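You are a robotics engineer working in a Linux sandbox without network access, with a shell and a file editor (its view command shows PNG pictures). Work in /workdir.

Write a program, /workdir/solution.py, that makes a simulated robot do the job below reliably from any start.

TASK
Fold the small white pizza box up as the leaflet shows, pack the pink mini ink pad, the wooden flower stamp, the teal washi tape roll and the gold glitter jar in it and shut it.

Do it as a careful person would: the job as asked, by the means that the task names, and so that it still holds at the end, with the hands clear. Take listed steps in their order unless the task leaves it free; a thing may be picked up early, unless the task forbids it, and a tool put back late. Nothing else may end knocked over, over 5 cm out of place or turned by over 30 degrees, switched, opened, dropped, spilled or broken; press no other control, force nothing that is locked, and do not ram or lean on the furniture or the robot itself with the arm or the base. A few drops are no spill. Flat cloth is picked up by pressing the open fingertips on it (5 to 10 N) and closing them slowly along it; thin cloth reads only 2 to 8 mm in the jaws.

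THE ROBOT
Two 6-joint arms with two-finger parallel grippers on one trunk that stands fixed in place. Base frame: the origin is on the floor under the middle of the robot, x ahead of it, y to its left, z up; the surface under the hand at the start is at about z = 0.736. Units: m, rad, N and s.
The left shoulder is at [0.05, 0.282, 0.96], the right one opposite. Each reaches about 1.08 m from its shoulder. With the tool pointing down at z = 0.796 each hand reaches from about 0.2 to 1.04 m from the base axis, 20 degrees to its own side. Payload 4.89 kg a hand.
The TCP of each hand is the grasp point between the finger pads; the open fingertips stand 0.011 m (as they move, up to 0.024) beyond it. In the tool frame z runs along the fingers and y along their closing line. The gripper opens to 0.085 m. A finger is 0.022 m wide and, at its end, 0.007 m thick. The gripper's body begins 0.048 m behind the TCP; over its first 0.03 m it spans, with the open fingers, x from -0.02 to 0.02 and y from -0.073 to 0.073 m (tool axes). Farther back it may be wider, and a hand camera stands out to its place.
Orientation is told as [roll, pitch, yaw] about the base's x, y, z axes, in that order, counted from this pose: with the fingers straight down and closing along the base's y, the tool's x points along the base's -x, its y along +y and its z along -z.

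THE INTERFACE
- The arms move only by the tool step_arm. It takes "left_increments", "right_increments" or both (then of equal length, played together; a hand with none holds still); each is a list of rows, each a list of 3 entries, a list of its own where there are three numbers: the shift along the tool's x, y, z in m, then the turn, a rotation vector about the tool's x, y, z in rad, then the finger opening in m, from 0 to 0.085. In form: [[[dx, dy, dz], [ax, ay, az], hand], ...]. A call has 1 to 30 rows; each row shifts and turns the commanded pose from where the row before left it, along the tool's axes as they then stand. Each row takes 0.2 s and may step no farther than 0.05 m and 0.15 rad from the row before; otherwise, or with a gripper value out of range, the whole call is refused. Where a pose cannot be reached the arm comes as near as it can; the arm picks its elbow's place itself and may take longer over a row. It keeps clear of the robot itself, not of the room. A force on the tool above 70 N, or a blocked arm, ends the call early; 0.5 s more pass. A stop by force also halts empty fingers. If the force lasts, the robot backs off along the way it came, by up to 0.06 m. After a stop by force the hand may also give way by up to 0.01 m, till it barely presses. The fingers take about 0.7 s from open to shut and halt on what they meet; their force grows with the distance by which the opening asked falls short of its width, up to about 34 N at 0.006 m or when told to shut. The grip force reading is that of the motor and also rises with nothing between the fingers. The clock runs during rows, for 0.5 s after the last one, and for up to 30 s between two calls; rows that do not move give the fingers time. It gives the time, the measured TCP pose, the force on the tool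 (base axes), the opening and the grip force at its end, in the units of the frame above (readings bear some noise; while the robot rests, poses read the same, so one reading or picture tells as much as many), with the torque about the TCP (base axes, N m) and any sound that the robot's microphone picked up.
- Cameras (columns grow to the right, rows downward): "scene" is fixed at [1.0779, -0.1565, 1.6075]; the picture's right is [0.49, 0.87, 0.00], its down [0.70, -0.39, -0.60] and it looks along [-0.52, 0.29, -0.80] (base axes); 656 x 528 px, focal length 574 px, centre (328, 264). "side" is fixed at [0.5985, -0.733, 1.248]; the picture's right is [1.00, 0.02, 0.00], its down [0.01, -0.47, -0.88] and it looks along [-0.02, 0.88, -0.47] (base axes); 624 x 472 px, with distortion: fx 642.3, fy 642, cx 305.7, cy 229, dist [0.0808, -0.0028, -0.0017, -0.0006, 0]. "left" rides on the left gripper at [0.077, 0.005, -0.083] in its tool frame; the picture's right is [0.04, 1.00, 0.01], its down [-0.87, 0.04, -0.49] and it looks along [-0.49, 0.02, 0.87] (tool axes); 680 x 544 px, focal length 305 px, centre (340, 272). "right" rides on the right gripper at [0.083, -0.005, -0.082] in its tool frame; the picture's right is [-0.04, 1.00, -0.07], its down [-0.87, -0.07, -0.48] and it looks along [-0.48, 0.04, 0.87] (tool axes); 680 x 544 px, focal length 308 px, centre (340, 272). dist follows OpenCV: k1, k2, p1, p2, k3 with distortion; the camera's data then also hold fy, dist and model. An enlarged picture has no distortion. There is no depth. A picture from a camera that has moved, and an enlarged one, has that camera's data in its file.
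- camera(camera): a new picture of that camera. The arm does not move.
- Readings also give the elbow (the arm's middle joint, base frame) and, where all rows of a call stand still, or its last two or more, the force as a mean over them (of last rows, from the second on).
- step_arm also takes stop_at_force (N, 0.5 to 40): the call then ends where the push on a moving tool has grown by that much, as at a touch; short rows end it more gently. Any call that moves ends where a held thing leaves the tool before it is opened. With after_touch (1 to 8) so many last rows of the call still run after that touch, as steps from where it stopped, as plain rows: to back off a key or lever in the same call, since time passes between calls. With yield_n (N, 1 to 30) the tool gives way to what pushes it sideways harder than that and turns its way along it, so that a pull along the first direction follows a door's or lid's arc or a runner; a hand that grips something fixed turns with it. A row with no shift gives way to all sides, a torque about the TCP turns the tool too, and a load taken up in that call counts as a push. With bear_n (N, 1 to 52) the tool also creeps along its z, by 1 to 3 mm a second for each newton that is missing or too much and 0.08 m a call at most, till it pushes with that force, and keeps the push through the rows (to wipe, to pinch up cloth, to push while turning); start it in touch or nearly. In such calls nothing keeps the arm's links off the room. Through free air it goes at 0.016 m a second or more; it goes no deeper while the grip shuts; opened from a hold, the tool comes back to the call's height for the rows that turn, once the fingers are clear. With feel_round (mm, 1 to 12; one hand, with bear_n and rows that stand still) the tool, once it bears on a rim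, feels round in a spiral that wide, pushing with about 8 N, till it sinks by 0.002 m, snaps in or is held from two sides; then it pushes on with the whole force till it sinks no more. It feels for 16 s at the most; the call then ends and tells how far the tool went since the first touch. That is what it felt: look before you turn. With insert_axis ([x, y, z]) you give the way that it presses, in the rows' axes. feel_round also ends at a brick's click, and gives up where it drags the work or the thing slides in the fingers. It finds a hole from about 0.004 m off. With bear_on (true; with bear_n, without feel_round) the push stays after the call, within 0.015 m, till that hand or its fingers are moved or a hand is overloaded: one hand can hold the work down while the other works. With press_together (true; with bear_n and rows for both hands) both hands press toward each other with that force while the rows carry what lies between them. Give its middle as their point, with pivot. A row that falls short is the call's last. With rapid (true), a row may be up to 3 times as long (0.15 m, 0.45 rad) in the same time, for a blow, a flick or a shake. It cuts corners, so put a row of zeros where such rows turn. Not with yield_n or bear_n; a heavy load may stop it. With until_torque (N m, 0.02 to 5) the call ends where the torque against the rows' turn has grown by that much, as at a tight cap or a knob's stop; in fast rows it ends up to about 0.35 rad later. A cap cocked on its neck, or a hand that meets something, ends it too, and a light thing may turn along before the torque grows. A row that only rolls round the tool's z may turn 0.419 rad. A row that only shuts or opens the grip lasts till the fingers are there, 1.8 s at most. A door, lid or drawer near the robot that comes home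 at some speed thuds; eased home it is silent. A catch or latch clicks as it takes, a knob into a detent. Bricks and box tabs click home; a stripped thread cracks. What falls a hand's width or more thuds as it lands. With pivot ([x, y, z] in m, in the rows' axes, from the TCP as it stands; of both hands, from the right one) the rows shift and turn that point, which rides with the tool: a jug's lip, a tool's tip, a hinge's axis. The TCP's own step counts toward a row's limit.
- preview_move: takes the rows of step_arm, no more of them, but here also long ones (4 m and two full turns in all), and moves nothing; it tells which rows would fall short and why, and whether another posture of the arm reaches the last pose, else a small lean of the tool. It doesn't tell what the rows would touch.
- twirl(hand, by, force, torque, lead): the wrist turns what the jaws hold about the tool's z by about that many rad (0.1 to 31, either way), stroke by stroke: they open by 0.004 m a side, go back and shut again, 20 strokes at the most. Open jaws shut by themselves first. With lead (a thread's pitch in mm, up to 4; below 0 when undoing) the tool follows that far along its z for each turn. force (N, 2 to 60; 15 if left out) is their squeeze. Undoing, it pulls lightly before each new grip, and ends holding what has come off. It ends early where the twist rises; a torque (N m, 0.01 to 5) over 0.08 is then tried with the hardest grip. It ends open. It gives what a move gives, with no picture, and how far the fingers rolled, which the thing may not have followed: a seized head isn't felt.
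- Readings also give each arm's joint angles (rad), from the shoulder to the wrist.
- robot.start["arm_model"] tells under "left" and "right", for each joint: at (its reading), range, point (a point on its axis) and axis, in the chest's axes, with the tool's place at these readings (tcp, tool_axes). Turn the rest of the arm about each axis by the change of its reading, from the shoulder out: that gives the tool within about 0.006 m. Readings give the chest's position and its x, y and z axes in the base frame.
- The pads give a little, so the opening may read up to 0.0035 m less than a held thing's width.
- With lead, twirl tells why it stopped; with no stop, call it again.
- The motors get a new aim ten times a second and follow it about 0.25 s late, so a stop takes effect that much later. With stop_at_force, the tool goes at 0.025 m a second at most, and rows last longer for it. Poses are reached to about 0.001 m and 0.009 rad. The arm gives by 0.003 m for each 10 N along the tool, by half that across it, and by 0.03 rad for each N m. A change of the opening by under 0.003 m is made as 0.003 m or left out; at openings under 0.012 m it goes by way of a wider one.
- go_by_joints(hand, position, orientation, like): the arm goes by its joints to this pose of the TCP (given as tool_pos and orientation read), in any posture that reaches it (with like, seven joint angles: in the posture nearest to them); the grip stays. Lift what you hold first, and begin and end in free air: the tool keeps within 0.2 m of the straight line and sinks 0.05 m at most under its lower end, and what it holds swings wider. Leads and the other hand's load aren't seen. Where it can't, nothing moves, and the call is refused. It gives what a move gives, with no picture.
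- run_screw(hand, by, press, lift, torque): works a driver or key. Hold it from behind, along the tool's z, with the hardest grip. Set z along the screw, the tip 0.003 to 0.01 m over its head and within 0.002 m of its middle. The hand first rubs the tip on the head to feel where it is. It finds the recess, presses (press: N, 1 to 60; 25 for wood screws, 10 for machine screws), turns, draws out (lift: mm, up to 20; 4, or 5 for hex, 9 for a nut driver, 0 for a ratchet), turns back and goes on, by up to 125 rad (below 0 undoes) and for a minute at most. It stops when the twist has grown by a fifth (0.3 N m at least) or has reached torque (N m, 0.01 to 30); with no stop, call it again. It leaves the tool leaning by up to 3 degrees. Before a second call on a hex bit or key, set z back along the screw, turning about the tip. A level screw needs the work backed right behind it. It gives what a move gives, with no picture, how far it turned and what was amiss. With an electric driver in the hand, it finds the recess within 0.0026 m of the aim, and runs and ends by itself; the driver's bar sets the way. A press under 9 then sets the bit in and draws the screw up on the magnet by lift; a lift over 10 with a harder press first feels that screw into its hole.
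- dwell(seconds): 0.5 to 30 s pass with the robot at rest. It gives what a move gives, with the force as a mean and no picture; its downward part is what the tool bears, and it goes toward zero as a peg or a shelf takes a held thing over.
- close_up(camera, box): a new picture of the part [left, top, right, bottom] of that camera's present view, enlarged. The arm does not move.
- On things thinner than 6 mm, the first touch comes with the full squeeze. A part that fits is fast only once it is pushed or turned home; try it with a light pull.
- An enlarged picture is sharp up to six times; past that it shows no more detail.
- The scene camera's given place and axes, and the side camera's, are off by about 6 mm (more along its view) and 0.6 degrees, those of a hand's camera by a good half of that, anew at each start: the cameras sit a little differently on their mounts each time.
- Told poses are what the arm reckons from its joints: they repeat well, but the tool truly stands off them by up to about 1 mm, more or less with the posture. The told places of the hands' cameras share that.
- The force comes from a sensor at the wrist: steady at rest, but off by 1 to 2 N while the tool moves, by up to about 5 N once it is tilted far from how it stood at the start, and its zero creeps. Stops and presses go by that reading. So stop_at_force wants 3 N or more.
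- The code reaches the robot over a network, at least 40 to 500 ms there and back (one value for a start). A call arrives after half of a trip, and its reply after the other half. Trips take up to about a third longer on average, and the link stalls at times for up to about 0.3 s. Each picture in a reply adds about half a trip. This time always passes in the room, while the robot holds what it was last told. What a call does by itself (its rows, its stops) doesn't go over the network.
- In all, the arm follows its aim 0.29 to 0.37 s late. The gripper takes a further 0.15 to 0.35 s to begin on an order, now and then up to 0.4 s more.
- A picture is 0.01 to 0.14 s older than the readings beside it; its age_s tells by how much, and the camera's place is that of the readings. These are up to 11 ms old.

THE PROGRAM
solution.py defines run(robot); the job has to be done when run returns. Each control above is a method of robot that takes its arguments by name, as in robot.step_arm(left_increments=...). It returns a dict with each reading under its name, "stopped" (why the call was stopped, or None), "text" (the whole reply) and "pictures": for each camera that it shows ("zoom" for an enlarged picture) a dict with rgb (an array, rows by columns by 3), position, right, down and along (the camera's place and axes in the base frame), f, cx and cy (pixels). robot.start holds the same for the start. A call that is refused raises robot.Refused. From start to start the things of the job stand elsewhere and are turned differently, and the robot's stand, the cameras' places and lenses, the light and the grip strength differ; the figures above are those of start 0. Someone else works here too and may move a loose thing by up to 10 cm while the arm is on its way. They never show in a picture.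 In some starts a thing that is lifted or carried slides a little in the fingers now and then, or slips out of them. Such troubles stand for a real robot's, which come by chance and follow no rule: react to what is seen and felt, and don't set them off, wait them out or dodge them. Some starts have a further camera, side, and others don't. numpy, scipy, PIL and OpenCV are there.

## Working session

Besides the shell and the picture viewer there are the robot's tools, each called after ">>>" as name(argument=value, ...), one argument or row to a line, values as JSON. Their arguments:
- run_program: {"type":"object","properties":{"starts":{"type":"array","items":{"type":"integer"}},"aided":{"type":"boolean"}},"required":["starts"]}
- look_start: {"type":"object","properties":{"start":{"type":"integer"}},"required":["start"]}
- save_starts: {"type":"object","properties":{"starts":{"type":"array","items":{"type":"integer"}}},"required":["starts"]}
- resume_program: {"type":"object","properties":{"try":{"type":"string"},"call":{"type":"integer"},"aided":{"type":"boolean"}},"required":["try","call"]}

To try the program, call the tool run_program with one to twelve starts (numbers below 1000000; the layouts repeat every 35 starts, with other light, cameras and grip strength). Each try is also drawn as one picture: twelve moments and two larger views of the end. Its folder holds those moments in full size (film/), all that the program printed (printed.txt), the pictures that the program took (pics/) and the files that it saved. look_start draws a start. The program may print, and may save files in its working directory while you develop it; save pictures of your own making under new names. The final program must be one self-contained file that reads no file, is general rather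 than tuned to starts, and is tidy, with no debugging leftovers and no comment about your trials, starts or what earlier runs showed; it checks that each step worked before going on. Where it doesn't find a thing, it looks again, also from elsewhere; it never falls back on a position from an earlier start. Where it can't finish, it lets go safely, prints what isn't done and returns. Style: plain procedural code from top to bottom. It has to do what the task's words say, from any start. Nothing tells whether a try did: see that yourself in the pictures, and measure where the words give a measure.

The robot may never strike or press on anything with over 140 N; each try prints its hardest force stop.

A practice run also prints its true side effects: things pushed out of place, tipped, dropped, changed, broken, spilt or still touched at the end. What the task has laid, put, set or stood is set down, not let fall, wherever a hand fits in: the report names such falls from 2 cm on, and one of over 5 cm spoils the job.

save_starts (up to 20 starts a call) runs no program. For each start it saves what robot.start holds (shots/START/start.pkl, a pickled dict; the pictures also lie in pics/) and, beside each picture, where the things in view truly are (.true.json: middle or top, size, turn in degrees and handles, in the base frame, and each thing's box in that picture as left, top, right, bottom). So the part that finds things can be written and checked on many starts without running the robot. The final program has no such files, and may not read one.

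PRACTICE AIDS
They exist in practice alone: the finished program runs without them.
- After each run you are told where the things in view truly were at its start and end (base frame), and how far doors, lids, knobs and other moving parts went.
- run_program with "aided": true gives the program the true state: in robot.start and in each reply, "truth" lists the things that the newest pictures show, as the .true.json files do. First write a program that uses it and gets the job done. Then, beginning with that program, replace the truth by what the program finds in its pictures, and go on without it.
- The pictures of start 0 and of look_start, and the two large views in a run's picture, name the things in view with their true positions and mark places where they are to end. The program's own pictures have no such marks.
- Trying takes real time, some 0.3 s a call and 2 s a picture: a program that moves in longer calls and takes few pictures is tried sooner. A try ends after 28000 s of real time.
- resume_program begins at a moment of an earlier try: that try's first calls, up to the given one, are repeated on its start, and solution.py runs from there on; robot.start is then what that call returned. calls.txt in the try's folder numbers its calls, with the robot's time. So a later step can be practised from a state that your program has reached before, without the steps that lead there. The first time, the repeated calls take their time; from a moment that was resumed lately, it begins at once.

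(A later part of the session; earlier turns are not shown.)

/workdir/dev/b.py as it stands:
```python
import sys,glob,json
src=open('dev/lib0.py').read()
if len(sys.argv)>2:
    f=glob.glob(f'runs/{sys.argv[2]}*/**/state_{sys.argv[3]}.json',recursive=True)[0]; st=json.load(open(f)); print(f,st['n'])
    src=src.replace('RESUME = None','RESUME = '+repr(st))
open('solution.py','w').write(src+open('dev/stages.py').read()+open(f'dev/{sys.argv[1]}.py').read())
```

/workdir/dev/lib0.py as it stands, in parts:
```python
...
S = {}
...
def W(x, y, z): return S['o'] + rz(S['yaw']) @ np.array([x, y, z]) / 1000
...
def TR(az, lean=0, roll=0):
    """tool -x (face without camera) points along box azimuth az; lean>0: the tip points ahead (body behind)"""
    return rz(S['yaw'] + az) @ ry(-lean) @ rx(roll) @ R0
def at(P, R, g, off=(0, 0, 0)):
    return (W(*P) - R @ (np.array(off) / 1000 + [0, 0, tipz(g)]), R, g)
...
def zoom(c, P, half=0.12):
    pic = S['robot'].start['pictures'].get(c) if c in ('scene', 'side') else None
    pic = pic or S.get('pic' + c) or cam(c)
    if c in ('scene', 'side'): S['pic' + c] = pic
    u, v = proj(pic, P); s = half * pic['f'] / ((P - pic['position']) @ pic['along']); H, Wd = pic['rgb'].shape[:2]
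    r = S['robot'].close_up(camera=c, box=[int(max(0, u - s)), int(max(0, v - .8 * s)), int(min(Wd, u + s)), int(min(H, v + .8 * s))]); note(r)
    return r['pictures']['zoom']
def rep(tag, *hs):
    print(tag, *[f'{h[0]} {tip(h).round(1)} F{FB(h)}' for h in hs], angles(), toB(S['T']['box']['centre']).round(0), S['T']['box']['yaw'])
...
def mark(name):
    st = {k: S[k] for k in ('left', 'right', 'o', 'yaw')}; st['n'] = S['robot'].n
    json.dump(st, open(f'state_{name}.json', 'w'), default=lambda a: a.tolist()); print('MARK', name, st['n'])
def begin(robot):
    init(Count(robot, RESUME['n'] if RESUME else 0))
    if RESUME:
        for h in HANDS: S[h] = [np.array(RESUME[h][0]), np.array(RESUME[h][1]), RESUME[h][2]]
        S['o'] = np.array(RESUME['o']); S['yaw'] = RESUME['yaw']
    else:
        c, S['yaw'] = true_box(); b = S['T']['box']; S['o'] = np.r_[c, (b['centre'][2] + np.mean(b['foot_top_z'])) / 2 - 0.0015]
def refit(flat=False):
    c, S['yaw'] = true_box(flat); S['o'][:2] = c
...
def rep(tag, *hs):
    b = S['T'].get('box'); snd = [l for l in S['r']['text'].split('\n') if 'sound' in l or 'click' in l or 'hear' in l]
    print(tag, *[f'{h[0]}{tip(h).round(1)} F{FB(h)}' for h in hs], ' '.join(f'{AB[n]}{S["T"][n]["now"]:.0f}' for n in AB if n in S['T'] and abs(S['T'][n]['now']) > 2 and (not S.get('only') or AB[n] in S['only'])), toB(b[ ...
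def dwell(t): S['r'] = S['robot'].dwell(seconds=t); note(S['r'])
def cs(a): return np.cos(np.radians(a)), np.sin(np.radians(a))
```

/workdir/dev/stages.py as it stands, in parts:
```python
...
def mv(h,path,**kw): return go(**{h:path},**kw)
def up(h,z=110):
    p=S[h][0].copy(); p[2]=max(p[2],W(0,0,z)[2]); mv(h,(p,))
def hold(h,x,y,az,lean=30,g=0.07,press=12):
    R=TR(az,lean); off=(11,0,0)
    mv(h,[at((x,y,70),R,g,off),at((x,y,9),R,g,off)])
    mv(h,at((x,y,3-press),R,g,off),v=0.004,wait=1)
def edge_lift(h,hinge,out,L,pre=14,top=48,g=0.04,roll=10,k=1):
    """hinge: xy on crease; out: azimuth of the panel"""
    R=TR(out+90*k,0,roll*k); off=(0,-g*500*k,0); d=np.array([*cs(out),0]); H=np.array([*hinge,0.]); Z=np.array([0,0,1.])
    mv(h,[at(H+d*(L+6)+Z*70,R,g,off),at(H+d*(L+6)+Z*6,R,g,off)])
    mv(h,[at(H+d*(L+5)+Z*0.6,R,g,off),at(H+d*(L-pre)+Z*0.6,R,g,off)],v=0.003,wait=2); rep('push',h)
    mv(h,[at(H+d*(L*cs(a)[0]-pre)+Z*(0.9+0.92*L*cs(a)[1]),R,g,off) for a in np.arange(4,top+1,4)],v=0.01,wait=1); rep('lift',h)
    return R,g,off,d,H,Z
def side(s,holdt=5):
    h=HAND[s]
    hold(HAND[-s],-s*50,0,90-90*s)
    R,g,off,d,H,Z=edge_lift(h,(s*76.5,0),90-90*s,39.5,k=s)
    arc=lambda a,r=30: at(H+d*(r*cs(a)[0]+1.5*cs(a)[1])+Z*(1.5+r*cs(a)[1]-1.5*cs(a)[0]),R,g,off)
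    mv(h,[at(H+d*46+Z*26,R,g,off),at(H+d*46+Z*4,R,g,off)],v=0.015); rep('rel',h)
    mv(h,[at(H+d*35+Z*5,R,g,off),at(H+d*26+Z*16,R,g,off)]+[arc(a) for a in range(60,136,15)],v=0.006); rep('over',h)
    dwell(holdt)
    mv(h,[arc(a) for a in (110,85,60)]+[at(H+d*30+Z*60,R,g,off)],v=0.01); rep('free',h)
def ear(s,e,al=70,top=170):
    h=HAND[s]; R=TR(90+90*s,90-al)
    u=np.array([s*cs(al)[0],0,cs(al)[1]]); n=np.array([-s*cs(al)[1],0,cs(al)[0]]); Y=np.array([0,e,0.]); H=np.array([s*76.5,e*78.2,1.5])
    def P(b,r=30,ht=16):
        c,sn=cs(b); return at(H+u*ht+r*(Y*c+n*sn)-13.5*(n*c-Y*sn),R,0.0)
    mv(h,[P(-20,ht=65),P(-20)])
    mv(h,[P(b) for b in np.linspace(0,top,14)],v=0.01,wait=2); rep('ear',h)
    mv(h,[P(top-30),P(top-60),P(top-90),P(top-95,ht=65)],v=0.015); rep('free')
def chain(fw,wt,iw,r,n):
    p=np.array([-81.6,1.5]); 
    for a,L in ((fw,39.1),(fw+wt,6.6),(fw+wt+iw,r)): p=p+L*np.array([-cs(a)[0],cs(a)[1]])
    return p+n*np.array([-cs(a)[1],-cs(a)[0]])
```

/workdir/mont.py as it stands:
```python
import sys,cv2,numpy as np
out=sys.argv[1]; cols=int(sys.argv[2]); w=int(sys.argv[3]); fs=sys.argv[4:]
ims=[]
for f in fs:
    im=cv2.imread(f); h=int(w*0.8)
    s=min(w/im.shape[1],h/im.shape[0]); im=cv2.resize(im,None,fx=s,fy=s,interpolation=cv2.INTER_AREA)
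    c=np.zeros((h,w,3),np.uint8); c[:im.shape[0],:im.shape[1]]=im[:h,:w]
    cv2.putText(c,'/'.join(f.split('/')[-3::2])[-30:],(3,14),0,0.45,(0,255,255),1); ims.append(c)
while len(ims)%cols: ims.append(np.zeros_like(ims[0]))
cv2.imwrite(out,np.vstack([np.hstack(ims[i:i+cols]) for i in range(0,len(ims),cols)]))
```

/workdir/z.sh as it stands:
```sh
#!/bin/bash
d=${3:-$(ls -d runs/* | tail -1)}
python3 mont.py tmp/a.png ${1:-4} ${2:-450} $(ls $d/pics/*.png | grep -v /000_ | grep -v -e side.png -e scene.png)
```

View /workdir/tmp/a.png

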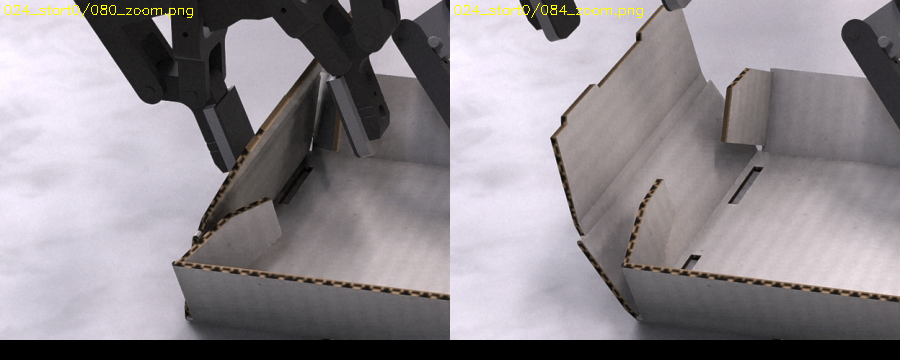

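```bash
cd /workdir && cat > dev/e10.py <<'EOF'
def run(robot):
    begin(robot); S['only']=['LS','RS','LFE','RFE','FW','WT','IW']; h='right'; dwell(0.5); refit()
    A=lambda y,z,g,roll: at((0,y,z),TR(180,0,roll),g,(0,g*500,0))
    B=lambda y,z,g,roll: at((0,y,z),TR(180,0,roll),g,(0,-g*500,0))
    def N(fw,wt,iw,r,e=0):
        c,s=cs(150-fw-wt-iw); return B(*chain(fw,wt,iw,r,e+1+max(0,12.5*s-6*c,4.3*s)),0.028,-30)
    mv(h,[B(-128,95,.028,-30),N(56,10,12,12,8)],wait=2)
    for a in [(70,14,16,12),(82,18,20,13),(89,22,24,14),(90,35,35,16),(90,45,45,18)]:
        mv(h,N(*a),v=0.004,wait=1); rep(a,h)
    zoom('side',W(0,-80,25),0.08)
    for z,roll in [(30,-15),(28,0),(20,0),(12,0)]:
        mv(h,A(-83,z,.028,roll),v=0.003,w=0.07,wait=1); rep((z,roll),h)
        if z in (28,12): zoom('side',W(0,-80,25),0.08)
    mark('astride')
    for g in (.022,.016,.012): mv(h,A(-83,12,g,0),v=0.001,wait=3); rep(g,h)
    mv(h,at((0,-78.2,12),TR(180),0.0),wait=4); rep('sq',h); print(S['r']['right_grip_width'])
    zoom('side',W(0,-80,25),0.08)
    mv(h,(None,None,0.03),wait=3); rep('open',h)
    mark('front')
EOF
python3 dev/b.py e10 024 fw
```

```text
runs/024_start0/state_fw.json 60
```

>>> resume_program(
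  try="024_start0",
  call=60,
  aided=true,
)

```text
start 0: the program ran to its end; ended at 179 s after 21 calls; force stops 0; side effects: kit box is still touched; picture: runs/025_start0/film.png
truly, at the start (base frame, m): small white pizza box middle [0.529, 0.179, 0.737], turned -103.0 degrees; pink mini ink pad middle [0.54, -0.125, 0.755], turned -128.0 degrees; small white pizza box inside top [0.531, 0.179, 0.738], turned -103.0 degrees; wooden flower stamp middle [0.573, -0.053, 0.756], turned -129.0 degrees; teal washi tape roll middle [0.61, -0.187, 0.753], turned 85.0 degrees; gold glitter jar middle [0.651, -0.105, 0.757], turned -58.0 degrees; small white pizza box left side middle [0.55, 0.273, 0.737], turned to 0.0 degrees (shut 90.0, open 0.0); small white pizza box left back ear middle [0.648, 0.25, 0.737], turned to 0.0 degrees (shut 90.0, open 0.0); small white pizza box back wall middle [0.628, 0.157, 0.737], turned to -0.0 degrees (shut 90.0, open 0.0); small white pizza box left front ear middle [0.451, 0.296, 0.737], turned to 0.0 degrees (shut 90.0, open 0.0); small white pizza box front wall middle [0.43, 0.202, 0.737], turned to -0.0 degrees (shut 90.0, open 0.0); small white pizza box wall top middle [0.408, 0.207, 0.737], turned to 0.0 degrees (shut 90.0, open 0.0); small white pizza box right side middle [0.508, 0.086, 0.737], turned to 0.0 degrees (shut 90.0, open 0.0); small white pizza box left lid wing middle [0.743, 0.219, 0.737], turned to 0.0 degrees (shut 90.0, open 0.0); small white pizza box right back ear middle [0.606, 0.064, 0.737], turned to 0.0 degrees (shut 90.0, open 0.0); small white pizza box lid middle [0.721, 0.135, 0.737], turned to 0.0 degrees (shut 90.0, open 0.0)
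truly, at the end (base frame, m): small white pizza box middle [0.538, 0.179, 0.737], turned -102.0 degrees; pink mini ink pad middle [0.54, -0.125, 0.755], turned -128.0 degrees; small white pizza box inside top [0.539, 0.179, 0.738], turned -102.0 degrees; wooden flower stamp middle [0.573, -0.053, 0.756], turned -129.0 degrees; teal washi tape roll middle [0.61, -0.187, 0.753], turned 85.0 degrees; gold glitter jar middle [0.651, -0.105, 0.757], turned -58.0 degrees; small white pizza box wall top middle [0.458, 0.196, 0.773], turned to 140.2 degrees (shut 90.0, open 0.0); small white pizza box front wall middle [0.457, 0.197, 0.757], turned to 85.6 degrees (shut 90.0, open 0.0); small white pizza box inner wall middle [0.472, 0.193, 0.756], turned to 5.2 degrees (shut 90.0, open 0.0); small white pizza box back wall middle [0.637, 0.157, 0.737], turned to 0.0 degrees (shut 90.0, open 0.0); small white pizza box left back ear middle [0.634, 0.229, 0.765], turned to 76.4 degrees (shut 90.0, open 0.0); small white pizza box left front ear middle [0.501, 0.269, 0.758], turned to 160.5 degrees (shut 90.0, open 0.0); small white pizza box right back ear middle [0.602, 0.095, 0.765], turned to 82.5 degrees (shut 90.0, open 0.0); small white pizza box left side middle [0.556, 0.264, 0.753], turned to 56.5 degrees (shut 90.0, open 0.0); small white pizza box right front ear middle [0.467, 0.112, 0.758], turned to 160.5 degrees (shut 90.0, open 0.0); small white pizza box right side middle [0.519, 0.094, 0.753], turned to 56.6 degrees (shut 90.0, open 0.0)
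truly, parts that move: small white pizza box left side turns from 90 (shut) to 0 (open) degrees: 0 at the start, 0 to 65.5 on the way, 56.5 at the end; small white pizza box left back ear turns from 90 (shut) to 0 (open) degrees: 0 at the start, 0 to 76.5 on the way, 76.4 at the end; small white pizza box back wall turns from 90 (shut) to 0 (open) degrees: -0 at the start, -0 to 0.1 on the way, 0 at the end; small white pizza box left front ear turns from 90 (shut) to 0 (open) degrees: 0 at the start, 0 to 169.9 on the way, 160.5 at the end; small white pizza box front wall turns from 90 (shut) to 0 (open) degrees: -0 at the start, -0 to 113.7 on the way, 85.6 at the end; small white pizza box wall top turns from 90 (shut) to 0 (open) degrees: 0 at the start, 0 to 151 on the way, 140.2 at the end; small white pizza box right side turns from 90 (shut) to 0 (open) degrees: 0 at the start, 0 to 65.8 on the way, 56.6 at the end; small white pizza box left lid wing turns from 90 (shut) to 0 (open) degrees: 0 at the start, 0 to 0 on the way, 0 at the end
(70, 14, 16, 12) r[  -0.7 -111.1   50.4] F[ 1.5  0.  -1.2] LS63 RS63 LFE86 RFE87 FW74 WT10 IW12 [ 0. -0.  2.] t0
(82, 18, 20, 13) r[ -0.3 -93.7  51.8] F[ 1.1 -0.9 -0.9] LS63 RS63 LFE92 RFE92 FW90 WT11 IW12 [ 0. -0.  2.] t0
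(89, 22, 24, 14) r[ -0.9 -83.1  50.8] F[ 1.6 -1.3 -0.6] LS63 RS63 LFE106 RFE106 FW98 WT13 IW13 [ 0. -0.  2.] t0
(90, 35, 35, 16) r[ -1.  -74.4  46.2] F[ 2.3 -1.6  1.6] LS62 RS62 LFE125 RFE126 FW103 WT20 IW18 [ 0. -0.  2.] t0
(90, 45, 45, 18) r[ -1.  -69.4  42.7] F[ 2.2 -0.2  5.4] LS61 RS62 LFE141 RFE142 FW108 WT23 IW21 [ 0. -0.  2.] t0
(30, -15) r[ -1.4 -66.6  37.8] F[1.8 2.  9.2] LS60 RS60 LFE150 RFE150 FW110 WT45 IW24 [ 0. -0.  2.] t0
(28, 0) r[ -1.4 -65.5  32.1] F[0.3 1.3 6.9] LS58 RS58 LFE166 RFE166 FW113 WT76 IW21 [ 0. -0.  2.] t0
(20, 0) r[ -1.4 -65.3  24. ] F[0.7 2.2 8.7] LS57 RS57 LFE170 RFE170 FW114 WT95 IW20 [ 0. -0.  2.] t0
(12, 0) r[ -2.1 -62.9  20.2] F[ 0.7  5.9 16.4] LS57 RS57 LFE170 RFE170 FW114 WT98 IW16 [ 0. -0.  2.] t0
MARK astride 75
0.022 r[ -2.3 -65.6  20.8] F[ 1.1  7.4 17.7] LS56 RS57 LFE168 RFE168 FW106 WT112 IW12 [ 0. -0.  2.] t0
0.016 r[ -2.2 -69.4  21.6] F[ 3.4  2.6 20.8] LS56 RS57 LFE166 RFE166 FW100 WT126 IW5 [ 0. -0.  2.] t0
0.012 r[ -2.4 -73.5  21.8] F[ 1.7 -1.3 21.1] LS56 RS57 LFE164 RFE164 FW93 WT142 IW-5 [ 0. -0.  2.] t0
sq r[ -2.4 -75.   21.9] F[ 2.3 -2.2 21.3] LS56 RS57 LFE162 RFE162 FW91 WT151 IW-12 [ 0. -0.  2.] t0
0.0161
open r[ -2.5 -76.6  22.9] F[0.3 0.1 0.2] LS56 RS57 LFE160 RFE160 FW86 WT140 IW5 [ 0. -0.  2.] t0
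MARK front 81
```

```bash
cd /workdir && ./z.sh
```

```text
(no output)
```

View /workdir/tmp/a.png

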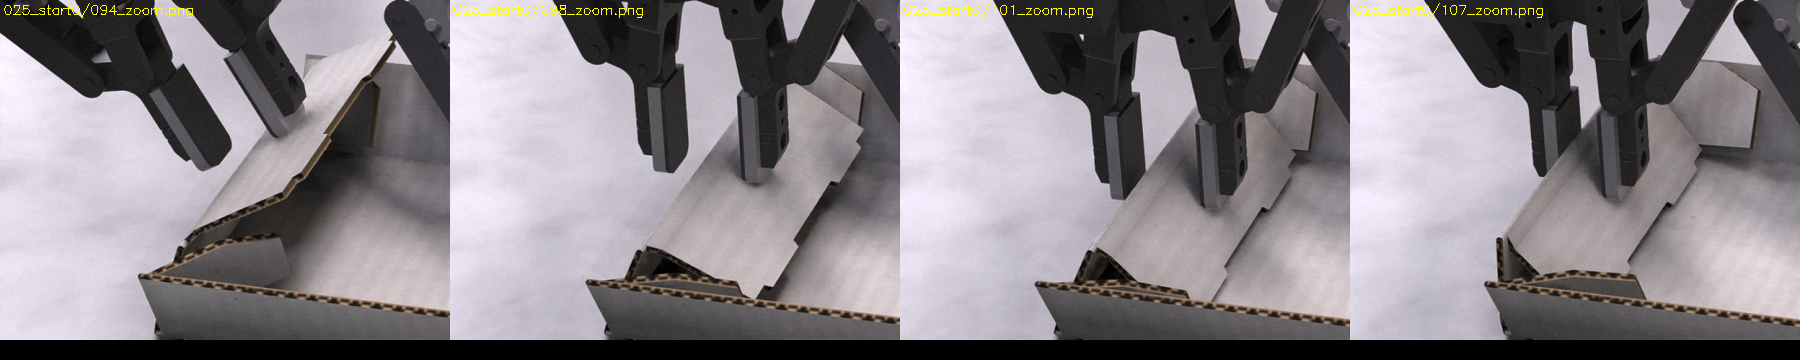

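```bash
cd /workdir && python3 - <<'EOF'
s=open('dev/stages.py').read()
s=s.replace("def side(s,holdt=5):","def side(s,holdt=8):").replace("range(60,136,15)","range(60,151,15)").replace("def ear(s,e,al=70,top=170)","def ear(s,e,al=78,top=150)").replace("P(-20,ht=65),P(-20)","P(-28,ht=65),P(-28)")
open('dev/stages.py','w').write(s)
EOF
cat > dev/e11.py <<'EOF'
def run(robot):
    begin(robot)
    side(1); up('left',70); up('right',70); refit()
    side(-1); up('left',70); up('right',70); refit(); mark('sides')
    hold('right',30,0,180,g=0.05); ear(-1,-1); ear(-1,1); up('right',70); refit()
    hold('left',-30,0,0,g=0.05); ear(1,-1); ear(1,1); up('left',70); refit(); mark('ears')
    S['only']=['LS','RS','LFE','RFE','FW','WT','IW']
    hold('left',-5,40,0,g=0.0,press=16)
    up('right',100)
    h='right'
    R,g,off,d,H,Z=edge_lift(h,(0,-122.7),-90,41.3,pre=18,top=52,k=-1)
    mv(h,[at(H+d*52+Z*35,R,g,off),at(H+d*52+Z*50,R,g,off)],v=0.015); rep('rel',h)
    refit(); mark('lifted')
EOF
python3 dev/b.py e11
```

```text
(no output)
```

>>> run_program(
  starts=[0],
  aided=true,
)

```text
start 0: the program ran to its end; ended at 138 s after 51 calls; force stops 0; side effects: kit box is still touched; picture: runs/026_start0/film.png
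truly, at the start (base frame, m): small white pizza box middle [0.529, 0.179, 0.737], turned -103.0 degrees; pink mini ink pad middle [0.54, -0.125, 0.755], turned -128.0 degrees; small white pizza box inside top [0.531, 0.179, 0.738], turned -103.0 degrees; wooden flower stamp middle [0.573, -0.053, 0.756], turned -129.0 degrees; teal washi tape roll middle [0.61, -0.187, 0.753], turned 85.0 degrees; gold glitter jar middle [0.651, -0.105, 0.757], turned -58.0 degrees; small white pizza box left side middle [0.55, 0.273, 0.737], turned to 0.0 degrees (shut 90.0, open 0.0); small white pizza box left back ear middle [0.648, 0.25, 0.737], turned to 0.0 degrees (shut 90.0, open 0.0); small white pizza box back wall middle [0.628, 0.157, 0.737], turned to -0.0 degrees (shut 90.0, open 0.0); small white pizza box left front ear middle [0.451, 0.296, 0.737], turned to 0.0 degrees (shut 90.0, open 0.0); small white pizza box front wall middle [0.43, 0.202, 0.737], turned to -0.0 degrees (shut 90.0, open 0.0); small white pizza box wall top middle [0.408, 0.207, 0.737], turned to 0.0 degrees (shut 90.0, open 0.0); small white pizza box right side middle [0.508, 0.086, 0.737], turned to 0.0 degrees (shut 90.0, open 0.0); small white pizza box left lid wing middle [0.743, 0.219, 0.737], turned to 0.0 degrees (shut 90.0, open 0.0); small white pizza box right back ear middle [0.606, 0.064, 0.737], turned to 0.0 degrees (shut 90.0, open 0.0); small white pizza box lid middle [0.721, 0.135, 0.737], turned to 0.0 degrees (shut 90.0, open 0.0)
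truly, at the end (base frame, m): small white pizza box middle [0.539, 0.179, 0.737], turned -102.0 degrees; pink mini ink pad middle [0.54, -0.125, 0.755], turned -128.0 degrees; small white pizza box inside top [0.541, 0.179, 0.738], turned -102.0 degrees; wooden flower stamp middle [0.573, -0.053, 0.756], turned -129.0 degrees; teal washi tape roll middle [0.61, -0.187, 0.753], turned 85.0 degrees; gold glitter jar middle [0.651, -0.105, 0.757], turned -58.0 degrees; small white pizza box inner wall middle [0.397, 0.21, 0.745], turned to 25.1 degrees (shut 90.0, open 0.0); small white pizza box back wall middle [0.638, 0.158, 0.737], turned to 0.0 degrees (shut 90.0, open 0.0); small white pizza box left back ear middle [0.633, 0.221, 0.761], turned to 76.8 degrees (shut 90.0, open 0.0); small white pizza box right back ear middle [0.607, 0.102, 0.761], turned to 77.2 degrees (shut 90.0, open 0.0); small white pizza box left side middle [0.556, 0.259, 0.756], turned to 75.3 degrees (shut 90.0, open 0.0); small white pizza box wall top middle [0.418, 0.206, 0.737], turned to 0.3 degrees (shut 90.0, open 0.0); small white pizza box right side middle [0.522, 0.099, 0.756], turned to 74.8 degrees (shut 90.0, open 0.0); small white pizza box front wall middle [0.44, 0.201, 0.737], turned to -0.0 degrees (shut 90.0, open 0.0); small white pizza box left front ear middle [0.469, 0.254, 0.762], turned to 76.2 degrees (shut 90.0, open 0.0); small white pizza box right front ear middle [0.445, 0.139, 0.762], turned to 77.5 degrees (shut 90.0, open 0.0)
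truly, parts that move: small white pizza box left side turns from 90 (shut) to 0 (open) degrees: 0 at the start, 0 to 137 on the way, 75.3 at the end; small white pizza box left back ear turns from 90 (shut) to 0 (open) degrees: 0 at the start, -5.8 to 148.4 on the way, 76.8 at the end; small white pizza box back wall turns from 90 (shut) to 0 (open) degrees: -0 at the start, -0 to -0 on the way, 0 at the end; small white pizza box left front ear turns from 90 (shut) to 0 (open) degrees: 0 at the start, -5.8 to 147.2 on the way, 76.2 at the end; small white pizza box front wall turns from 90 (shut) to 0 (open) degrees: -0 at the start, -0.1 to 0.3 on the way, -0 at the end; small white pizza box wall top turns from 90 (shut) to 0 (open) degrees: 0 at the start, 0 to 7.5 on the way, 0.3 at the end; small white pizza box right side turns from 90 (shut) to 0 (open) degrees: 0 at the start, 0 to 135.7 on the way, 74.8 at the end; small white pizza box left lid wing turns from 90 (shut) to 0 (open) degrees: 0 at the start, 0 to 0 on the way, 0 at the end
push r[89.  -0.1  4.1] F[18.3  0.6  2.8]  [-5.  1.  2.] t0
lift r[73.4  0.2 34.6] F[14.2 -0.3  8.6] RS52 [-5.  1.  2.] t0
rel r[103.3  -0.7   7.5] F[-0.1  0.5  0.9] RS23 [-5.  1.  2.] t0
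over r[32.2 -0.1 25. ] F[4.6 0.5 7.4] RS135 [-5.  1.  2.] t0
free r[87.3 -0.3 63.4] F[ 0.5 -0.3 -0.1] RS80 [-5.  1.  2.] t0
push l[-89.1   1.1   5.2] F[-20.7   0.9  -0.3] RS80 [4. 1. 2.] t0
lift l[-73.8   1.2  35.5] F[-13.2  -0.6   8.4] LS52 RS80 [4. 1. 2.] t0
rel l[-102.1   -0.1    7.7] F[-0.2 -0.  -0.3] LS23 RS80 [4. 1. 2.] t0
over l[-32.4   0.6  25.5] F[-3.6 -0.4  7.3] LS135 RS80 [4. 1. 2.] t0
free l[-86.1  -0.6  63.7] F[ 0.2  0.4 -0.5] LS81 RS80 [3. 1. 2.] t0
MARK sides 24
ear l[-52.4 -58.8  22.6] F[-0.2 -1.1 -0.1] LS76 RS80 LFE147 [-0.  1.  2.] t0
free LS75 RS80 LFE76 [-0.  1.  2.] t0
ear l[-52.   58.5  23.1] F[0.5 0.5 0.3] LS77 RS80 LBE148 LFE76 [-0.  1.  2.] t0
free LS75 RS80 LBE77 LFE76 [-0.  1.  2.] t0
ear r[ 53.8 -59.3  23.2] F[ 0.3 -0.4  1.3] LS75 RS76 LBE77 LFE76 RFE150 [-1.  0.  2.] t0
free LS75 RS74 LBE77 LFE76 RFE78 [-1.  0.  2.] t0
ear r[52.7 58.6 23.1] F[-0.1  0.3  1.4] LS75 RS76 LBE77 RBE149 LFE76 RFE78 [-1.  0.  2.] t0
free LS75 RS75 LBE77 RBE77 LFE76 RFE78 [-1.  0.  2.] t0
MARK ears 44
push r[  -1.4 -135.3    4.1] F[  2.5 -21.2   3.1] LS75 RS75 LFE76 RFE78 [-1.  6.  2.] t0
lift r[  -1.5 -114.8   37.9] F[  2.9 -10.   11.2] LS75 RS75 LFE76 RFE78 WT8 IW56 [-1.  7.  2.] t0
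rel r[  -1.3 -156.1   52.4] F[ 0.7  0.8 -0.8] LS75 RS75 LFE76 RFE78 IW25 [-1.  7.  2.] t0
MARK lifted 51
```

```bash
cd /workdir && cat > dev/e12.py <<'EOF'
def run(robot):
    begin(robot); S['only']=['LS','RS','LFE','RFE','FW','WT','IW']; h='right'
    A=lambda y,z,g,roll: at((0,y,z),TR(180,0,roll),g,(0,g*500,0))
    B=lambda y,z,g=0.0,roll=0: at((0,y,z),TR(180,0,roll),g,(0,-g*500,0))
    mv(h,[B(-182,50),B(-182,4)],wait=2)
    mv(h,[B(y-11,z) for y,z in [(-160,5),(-153,16),(-145.7,22),(-137,23),(-129,23)]],v=0.004,wait=1); rep('v',h)
    N=lambda *a: B(*(chain(*a,8)-[5,7.5]))
    for a in [(12,14,72,21),(35,14,70,21),(60,14,68,21),(75,14,68,21),(86,14,70,21),(86,14,82,21)]:
        mv(h,N(*a),v=0.004,wait=1); rep(a,h)
    zoom('side',W(0,-80,25),0.08)
    mark('rolled')
    y,z=chain(*a,8)-[5,7.5]
    mv(h,B(y,z,0,10),wait=1); rep('roll',h)
    for g in [.013,.02,.028]: mv(h,B(y,z,g,10),v=0.002,wait=2); rep(g,h)
    mv(h,B(y,z,g,0),wait=1); rep('unroll',h)
    for z in [40,32,24,16,12]:
        mv(h,A(-85,z,.028,0),v=0.003,wait=1); rep(z,h)
        if z in (32,12): zoom('side',W(0,-80,25),0.08)
    mark('astride')
    for g in (.022,.016,.013): mv(h,A(-84,12,g,0),v=0.001,wait=3); rep(g,h)
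    mv(h,at((0,-78.2,12),TR(180),0.0),wait=4); rep('sq',h); print(S['r']['right_grip_width'])
    zoom('side',W(0,-80,25),0.08)
    mv(h,(None,None,0.03),wait=3); rep('open',h)
    mark('front')
EOF
python3 dev/b.py e12 026 lifted
```

```text
runs/026_start0/state_lifted.json 51
```

>>> resume_program(
  try="026_start0",
  call=51,
  aided=true,
)

```text
start 0: the program ran to its end; ended at 204 s after 28 calls; force stops 0; side effects: kit box is still touched; kit box front is still touched; kit box inner is still touched; picture: runs/027_start0/film.png
truly, at the start (base frame, m): small white pizza box middle [0.529, 0.179, 0.737], turned -103.0 degrees; pink mini ink pad middle [0.54, -0.125, 0.755], turned -128.0 degrees; small white pizza box inside top [0.531, 0.179, 0.738], turned -103.0 degrees; wooden flower stamp middle [0.573, -0.053, 0.756], turned -129.0 degrees; teal washi tape roll middle [0.61, -0.187, 0.753], turned 85.0 degrees; gold glitter jar middle [0.651, -0.105, 0.757], turned -58.0 degrees; small white pizza box left side middle [0.55, 0.273, 0.737], turned to 0.0 degrees (shut 90.0, open 0.0); small white pizza box left back ear middle [0.648, 0.25, 0.737], turned to 0.0 degrees (shut 90.0, open 0.0); small white pizza box back wall middle [0.628, 0.157, 0.737], turned to -0.0 degrees (shut 90.0, open 0.0); small white pizza box left front ear middle [0.451, 0.296, 0.737], turned to 0.0 degrees (shut 90.0, open 0.0); small white pizza box front wall middle [0.43, 0.202, 0.737], turned to -0.0 degrees (shut 90.0, open 0.0); small white pizza box wall top middle [0.408, 0.207, 0.737], turned to 0.0 degrees (shut 90.0, open 0.0); small white pizza box right side middle [0.508, 0.086, 0.737], turned to 0.0 degrees (shut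 90.0, open 0.0); small white pizza box left lid wing middle [0.743, 0.219, 0.737], turned to 0.0 degrees (shut 90.0, open 0.0); small white pizza box right back ear middle [0.606, 0.064, 0.737], turned to 0.0 degrees (shut 90.0, open 0.0); small white pizza box lid middle [0.721, 0.135, 0.737], turned to 0.0 degrees (shut 90.0, open 0.0)
truly, at the end (base frame, m): small white pizza box middle [0.538, 0.179, 0.737], turned -102.0 degrees; pink mini ink pad middle [0.54, -0.125, 0.755], turned -128.0 degrees; small white pizza box inside top [0.54, 0.179, 0.738], turned -102.0 degrees; wooden flower stamp middle [0.573, -0.053, 0.756], turned -129.0 degrees; teal washi tape roll middle [0.61, -0.187, 0.753], turned 85.0 degrees; gold glitter jar middle [0.651, -0.105, 0.757], turned -58.0 degrees; small white pizza box wall top middle [0.455, 0.197, 0.779], turned to 4.3 degrees (shut 90.0, open 0.0); small white pizza box inner wall middle [0.473, 0.193, 0.786], turned to 80.2 degrees (shut 90.0, open 0.0); small white pizza box front wall middle [0.457, 0.197, 0.757], turned to 84.0 degrees (shut 90.0, open 0.0); small white pizza box left front ear middle [0.473, 0.252, 0.762], turned to 87.7 degrees (shut 90.0, open 0.0); small white pizza box right front ear middle [0.449, 0.14, 0.762], turned to 87.7 degrees (shut 90.0, open 0.0); small white pizza box left back ear middle [0.632, 0.22, 0.761], turned to 76.8 degrees (shut 90.0, open 0.0); small white pizza box back wall middle [0.637, 0.158, 0.737], turned to 0.0 degrees (shut 90.0, open 0.0); small white pizza box right back ear middle [0.607, 0.103, 0.761], turned to 77.2 degrees (shut 90.0, open 0.0); small white pizza box left side middle [0.556, 0.259, 0.756], turned to 76.2 degrees (shut 90.0, open 0.0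); small white pizza box right side middle [0.521, 0.1, 0.756], turned to 76.2 degrees (shut 90.0, open 0.0)
truly, parts that move: small white pizza box left side turns from 90 (shut) to 0 (open) degrees: 0 at the start, 0 to 137 on the way, 76.2 at the end; small white pizza box left back ear turns from 90 (shut) to 0 (open) degrees: 0 at the start, -5.8 to 148.4 on the way, 76.8 at the end; small white pizza box back wall turns from 90 (shut) to 0 (open) degrees: -0 at the start, -0 to -0 on the way, 0 at the end; small white pizza box left front ear turns from 90 (shut) to 0 (open) degrees: 0 at the start, -5.8 to 147.2 on the way, 87.7 at the end; small white pizza box front wall turns from 90 (shut) to 0 (open) degrees: -0 at the start, -0.1 to 91.2 on the way, 84 at the end; small white pizza box wall top turns from 90 (shut) to 0 (open) degrees: 0 at the start, 0 to 11 on the way, 4.3 at the end; small white pizza box right side turns from 90 (shut) to 0 (open) degrees: 0 at the start, 0 to 135.7 on the way, 76.2 at the end; small white pizza box left lid wing turns from 90 (shut) to 0 (open) degrees: 0 at the start, 0 to 0 on the way, 0 at the end
v r[  -1.6 -142.1   22.9] F[ 0.8 -3.4  1.5] LS75 RS75 LFE76 RFE78 FW3 WT11 IW75 [-0.  0.  2.] t0
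(12, 14, 72, 21) r[  -1.5 -138.1   26.7] F[-0.9 -4.2  0.9] LS75 RS75 LFE76 RFE78 FW8 WT11 IW77 [-0.  0.  2.] t0
(35, 14, 70, 21) r[  -1.2 -121.5   42.2] F[-0.1 -3.9  1. ] LS75 RS75 LFE76 RFE78 FW30 WT11 IW76 [-0.  0.  2.] t0
(60, 14, 68, 21) r[ -1.2 -98.7  52.9] F[ 0.2 -2.8  1.3] LS75 RS75 LFE78 RFE78 FW57 WT10 IW70 [-0.  0.  2.] t0
(75, 14, 68, 21) r[ -1.  -81.6  54.4] F[ 0.1 -2.   2.9] LS75 RS75 LFE85 RFE85 FW76 WT9 IW69 [-0.  0.  2.] t0
(86, 14, 70, 21) r[ -1.  -70.4  52.1] F[ 0.4 -1.7  4. ] LS75 RS75 LFE89 RFE89 FW88 WT9 IW69 [-0.  0.  2.] t0
(86, 14, 82, 21) r[ -1.2 -67.6  49. ] F[ 0.9 -0.6  5.8] LS75 RS75 LFE92 RFE92 FW91 WT10 IW77 [-0.  0.  2.] t0
MARK rolled 61
roll r[ -1.1 -67.2  48.9] F[-0.4 -0.8  6.2] LS75 RS75 LFE93 RFE93 FW91 WT11 IW78 [-0.  0.  2.] t0
0.013 r[ -1.1 -73.3  49.6] F[ 0.2 -0.1  6.1] LS75 RS75 LFE92 RFE92 FW91 WT11 IW80 [-0.  0.  2.] t0
0.02 r[ -1.4 -77.2  50.3] F[0.8 0.7 6. ] LS75 RS75 LFE92 RFE92 FW91 WT10 IW80 [-0.  0.  2.] t0
0.028 r[ -1.3 -80.4  50.8] F[0.8 1.  5.4] LS75 RS75 LFE91 RFE91 FW90 WT10 IW80 [-0.  0.  2.] t0
unroll r[ -1.  -80.3  48.8] F[ 1.4 -0.   5.9] LS75 RS75 LFE92 RFE92 FW91 WT10 IW79 [-0.  0.  2.] t0
40 r[ -1.2 -70.6  41.6] F[0.6 0.2 7. ] LS75 RS75 LFE90 RFE90 FW90 WT11 IW87 [-0.  0.  2.] t0
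32 r[ -1.  -69.7  39.3] F[ 4.  -0.4 17.9] LS75 RS75 LFE90 RFE90 FW90 WT7 IW93 [-0.  0.  2.] t0
24 r[ -1.1 -69.7  36.5] F[ 8.  -1.  28.3] LS76 RS76 LFE90 RFE90 FW90 WT3 IW100 [-0.  0.  2.] t0
16 r[ -2.2 -73.5  19.5] F[ 0.5 -5.9 11.2] LS76 RS76 LFE91 RFE91 FW91 WT3 IW87 [-0.  0.  2.] t0
12 r[ -2.4 -73.5  16.5] F[ 0.9 -7.7 12.9] LS76 RS76 LFE90 RFE90 FW90 WT4 IW91 [-0.  0.  2.] t0
MARK astride 73
0.022 r[ -2.5 -73.8  16. ] F[-0.9 -4.2 11.5] LS76 RS76 LFE89 RFE89 FW90 WT4 IW91 [-0.  0.  2.] t0
0.016 r[ -2.6 -75.6  15.4] F[-0.9 -1.1  9.8] LS76 RS76 LFE89 RFE89 FW87 WT4 IW94 [-0.  0.  2.] t0
0.013 r[ -2.4 -77.8  14.8] F[-0.9 -1.1  9.9] LS76 RS76 LFE88 RFE88 FW84 WT4 IW96 [ 0. -1.  2.] t0
sq r[ -2.3 -78.2  14.7] F[-0.7 -1.4  9.7] LS76 RS76 LFE88 RFE88 FW84 WT4 IW96 [ 0. -1.  2.] t0
0.0352
open r[ -2.1 -79.2  18.2] F[ 0.2 -0.9  1.9] LS76 RS76 LFE88 RFE88 FW84 WT4 IW80 [ 0. -1.  2.] t0
MARK front 79
```

```bash
cd /workdir && ./z.sh
```

```text
(no output)
```

View /workdir/tmp/a.png

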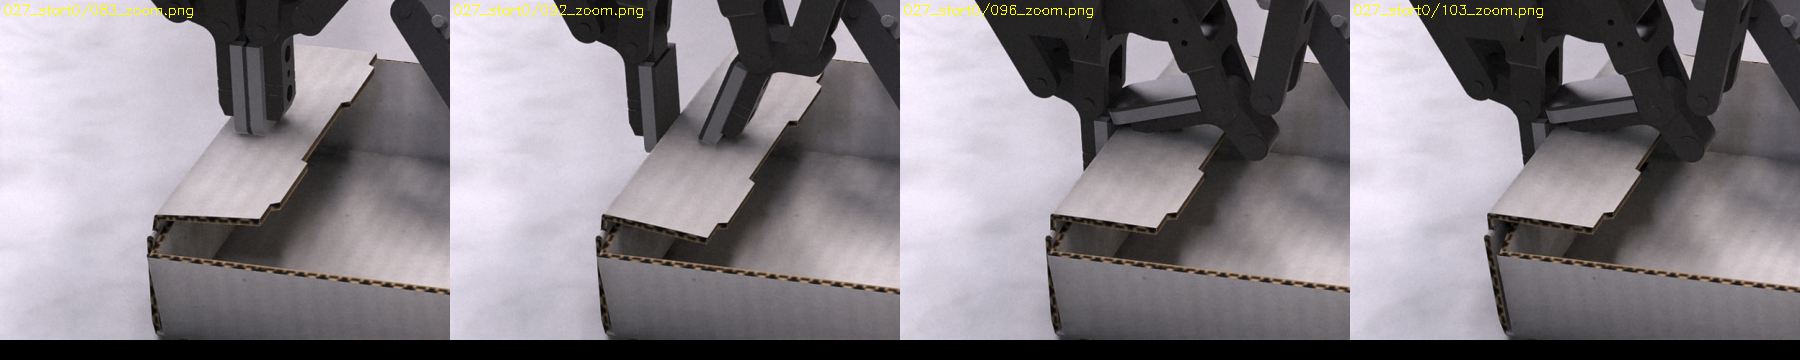

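```bash
cd /workdir && cat > dev/e12.py <<'EOF'
def run(robot):
    begin(robot); S['only']=['LS','RS','LFE','RFE','FW','WT','IW']; h='right'
    B=lambda y,z,g=0.0,roll=0: at((0,y,z),TR(180,0,roll),g,(0,-g*500,0))
    mv(h,[B(-182,50),B(-182,4)],wait=2)
    mv(h,[B(y-11,z) for y,z in [(-160,5),(-153,16),(-145.7,22),(-137,24),(-129,25)]],v=0.004,wait=1); rep('v',h)
    N=lambda *a: B(*(chain(*a,8)-[5,7.5]))
    mv(h,[N(*a) for a in [(12,14,72,25),(35,14,70,27),(60,14,68,28),(75,14,68,29),(85,14,70,29),(85,14,80,29)]],v=0.005,wait=1); rep('r',h)
    mark('rolled')
    y,z=chain(85,14,80,29,8)-[5,7.5]; print(y,z)
    mv(h,B(y,z,0,5)); 
    for g in [.013,.02,.027,.034]: mv(h,B(y,z,g,5),v=0.002,wait=1)
    rep(g,h)
    for ps,roll in [(0,-15),(15,-20),(30,-20),(42,-15),(52,-10),(62,-5),(71,0)]:
        c,s=cs(ps); y=-80.5+24*c+1.5*s; z=46-29*s+1.5*c
        mv(h,B(y,z,(y+84)/1000/cs(roll)[0],roll),v=0.003,wait=2); rep(ps,h); print(S['r']['right_grip_width'])
        if ps in (30,52,71): zoom('side',W(0,-80,25),0.08)
    mark('astride')
    mv(h,at((0,-78.2,16),TR(180),0.0),wait=4); rep('sq',h); print(S['r']['right_grip_width'])
    zoom('side',W(0,-80,25),0.08)
    mv(h,(None,None,0.03),wait=3); rep('open',h)
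    mark('front')
EOF
python3 dev/b.py e12 026 lifted
```

```text
runs/026_start0/state_lifted.json 51
```

>>> resume_program(
  try="026_start0",
  call=51,
  aided=true,
)

```text
start 0: the program ran to its end; ended at 172 s after 22 calls; force stops 0; side effects: kit box is still touched; kit box inner is still touched; picture: runs/028_start0/film.png
truly, at the start (base frame, m): small white pizza box middle [0.529, 0.179, 0.737], turned -103.0 degrees; pink mini ink pad middle [0.54, -0.125, 0.755], turned -128.0 degrees; small white pizza box inside top [0.531, 0.179, 0.738], turned -103.0 degrees; wooden flower stamp middle [0.573, -0.053, 0.756], turned -129.0 degrees; teal washi tape roll middle [0.61, -0.187, 0.753], turned 85.0 degrees; gold glitter jar middle [0.651, -0.105, 0.757], turned -58.0 degrees; small white pizza box left side middle [0.55, 0.273, 0.737], turned to 0.0 degrees (shut 90.0, open 0.0); small white pizza box left back ear middle [0.648, 0.25, 0.737], turned to 0.0 degrees (shut 90.0, open 0.0); small white pizza box back wall middle [0.628, 0.157, 0.737], turned to -0.0 degrees (shut 90.0, open 0.0); small white pizza box left front ear middle [0.451, 0.296, 0.737], turned to 0.0 degrees (shut 90.0, open 0.0); small white pizza box front wall middle [0.43, 0.202, 0.737], turned to -0.0 degrees (shut 90.0, open 0.0); small white pizza box wall top middle [0.408, 0.207, 0.737], turned to 0.0 degrees (shut 90.0, open 0.0); small white pizza box right side middle [0.508, 0.086, 0.737], turned to 0.0 degrees (shut 90.0, open 0.0); small white pizza box left lid wing middle [0.743, 0.219, 0.737], turned to 0.0 degrees (shut 90.0, open 0.0); small white pizza box right back ear middle [0.606, 0.064, 0.737], turned to 0.0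 degrees (shut 90.0, open 0.0); small white pizza box lid middle [0.721, 0.135, 0.737], turned to 0.0 degrees (shut 90.0, open 0.0)
truly, at the end (base frame, m): small white pizza box middle [0.538, 0.179, 0.737], turned -102.0 degrees; pink mini ink pad middle [0.54, -0.125, 0.755], turned -128.0 degrees; small white pizza box inside top [0.54, 0.179, 0.738], turned -102.0 degrees; wooden flower stamp middle [0.573, -0.053, 0.756], turned -129.0 degrees; teal washi tape roll middle [0.61, -0.187, 0.753], turned 85.0 degrees; gold glitter jar middle [0.651, -0.105, 0.757], turned -58.0 degrees; small white pizza box wall top middle [0.457, 0.197, 0.779], turned to 15.7 degrees (shut 90.0, open 0.0); small white pizza box inner wall middle [0.473, 0.194, 0.772], turned to 111.9 degrees (shut 90.0, open 0.0); small white pizza box front wall middle [0.458, 0.197, 0.757], turned to 86.6 degrees (shut 90.0, open 0.0); small white pizza box right front ear middle [0.45, 0.143, 0.759], turned to 88.9 degrees (shut 90.0, open 0.0); small white pizza box left back ear middle [0.632, 0.217, 0.759], turned to 76.8 degrees (shut 90.0, open 0.0); small white pizza box back wall middle [0.637, 0.158, 0.737], turned to 0.0 degrees (shut 90.0, open 0.0); small white pizza box right back ear middle [0.607, 0.106, 0.759], turned to 77.2 degrees (shut 90.0, open 0.0); small white pizza box left side middle [0.555, 0.256, 0.757], turned to 83.4 degrees (shut 90.0, open 0.0); small white pizza box right side middle [0.522, 0.102, 0.757], turned to 83.4 degrees (shut 90.0, open 0.0); small white pizza box lid middle [0.731, 0.137, 0.737], turned to -0.0 degrees (shut 90.0, open 0.0)
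truly, parts that move: small white pizza box left side turns from 90 (shut) to 0 (open) degrees: 0 at the start, 0 to 83.4 on the way, 83.4 at the end; small white pizza box left back ear turns from 90 (shut) to 0 (open) degrees: 0 at the start, 0 to 76.8 on the way, 76.8 at the end; small white pizza box back wall turns from 90 (shut) to 0 (open) degrees: -0 at the start, -0 to -0 on the way, 0 at the end; small white pizza box left front ear turns from 90 (shut) to 0 (open) degrees: 0 at the start, 0 to 108.4 on the way, 88.9 at the end; small white pizza box front wall turns from 90 (shut) to 0 (open) degrees: -0 at the start, -0 to 94.7 on the way, 86.6 at the end; small white pizza box wall top turns from 90 (shut) to 0 (open) degrees: 0 at the start, 0 to 22.9 on the way, 15.7 at the end; small white pizza box right side turns from 90 (shut) to 0 (open) degrees: 0 at the start, 0 to 83.4 on the way, 83.4 at the end; small white pizza box left lid wing turns from 90 (shut) to 0 (open) degrees: 0 at the start, 0 to 0 on the way, 0 at the end
v r[  -1.4 -141.8   24.8] F[ 0.2 -3.4  1.7] LS75 RS75 LFE76 RFE78 FW3 WT11 IW75 [-0.  0.  2.] t0
r r[ -1.1 -61.6  48.8] F[ 1.3 -2.3  5.2] LS75 RS75 LFE108 RFE108 FW95 WT12 IW71 [-0.  0.  2.] t0
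MARK rolled 54
-60.11935816413082 47.974857091247515
0.034 r[ -1.  -76.8  50. ] F[1.1 0.5 4. ] LS75 RS74 LFE92 RFE92 FW91 WT11 IW79 [-0.  0.  2.] t0
0 r[ -1.2 -70.4  44.5] F[0.9 0.8 3.2] LS75 RS74 LFE95 RFE95 FW92 WT10 IW78 [-0.  0.  2.] t0
0.0284
15 r[ -1.3 -70.1  39.7] F[ 4.1 -0.1 10.8] LS75 RS75 LFE96 RFE95 FW92 WT11 IW84 [-0.  0.  2.] t0
0.0288
30 r[ -1.3 -70.4  37.3] F[ 3.7  0.9 18.9] LS76 RS76 LFE94 RFE93 FW91 WT9 IW93 [-0.  0.  2.] t0
0.0273
42 r[ -1.4 -71.   35.5] F[ 5.   2.4 21.7] LS77 RS77 LFE90 RFE90 FW90 WT9 IW102 [-0.  0.  2.] t0
0.0249
52 r[ -1.7 -71.9  34.3] F[ 5.7  0.9 24.1] LS79 RS79 LFE89 RFE89 FW90 WT11 IW108 [-0.  0.  2.] t0
0.0231
62 r[ -1.5 -72.5  33. ] F[ 7.   2.9 26.7] LS80 RS80 LFE89 RFE89 FW90 WT13 IW112 [-0.  0.  2.] t0
0.022
71 r[ -1.8 -73.8  32. ] F[ 7.3  4.1 25.8] LS82 RS82 LFE90 RFE90 FW90 WT15 IW117 [-0.  0.  2.] t0
0.02
MARK astride 70
sq r[ -1.6 -74.6  29.4] F[ 5.   3.6 28.1] LS83 RS83 LFE90 RFE90 FW90 WT22 IW119 [ 0. -1.  2.] t0
0.0185
open r[ -2.3 -73.4  30.5] F[0.3 0.1 2.4] LS83 RS83 LFE89 RFE89 FW87 WT16 IW112 [ 0. -1.  2.] t0
MARK front 73
```

```bash
cd /workdir && ./z.sh
```

```text
(no output)
```

View /workdir/tmp/a.png

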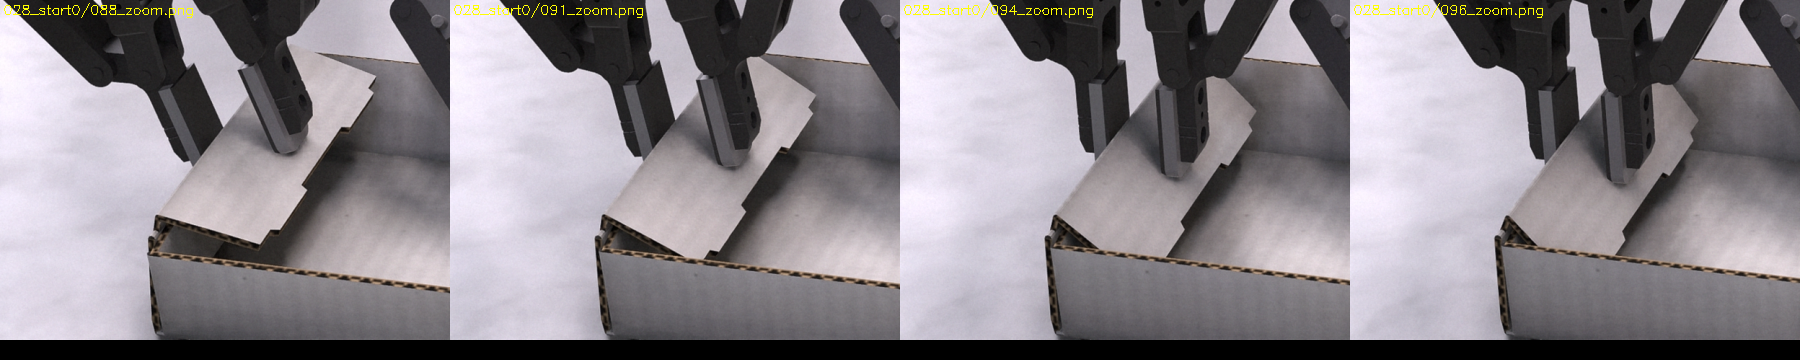

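```bash
cd /workdir && cat > dev/e13.py <<'EOF'
def run(robot):
    begin(robot); s=1; h='right'
    hold('left',-50,0,0)
    R,g,off,d,H,Z=edge_lift(h,(s*76.5,0),90-90*s,39.5,k=s)
    refit()
    arc=lambda a,r=32: at(H+d*(r*cs(a)[0]+1.5*cs(a)[1])+Z*(1.5+r*cs(a)[1]-1.5*cs(a)[0]),R,g,off)
    mv(h,[at(H+d*46+Z*26,R,g,off),at(H+d*46+Z*4,R,g,off)],v=0.015)
    mv(h,[at(H+d*37+Z*5,R,g,off),at(H+d*28+Z*18,R,g,off)]+[arc(a) for a in range(60,136,15)],v=0.006); rep('over',h)
    def rel(): mv(h,[arc(a) for a in (120,100,80,65)],v=0.01,wait=1); rep('  free')
    for top,t in [(135,0.5),(135,0.5),(150,0.5),(150,10),(165,0.5),(165,5),(178,0.5),(178,5)]:
        mv(h,[arc(a) for a in np.linspace(100,top,5)],v=0.01,wait=1); dwell(t); rep((top,t),h); rel()
    zoom('side',W(60,0,25),0.13)
EOF
python3 dev/b.py e13
```

```text
(no output)
```

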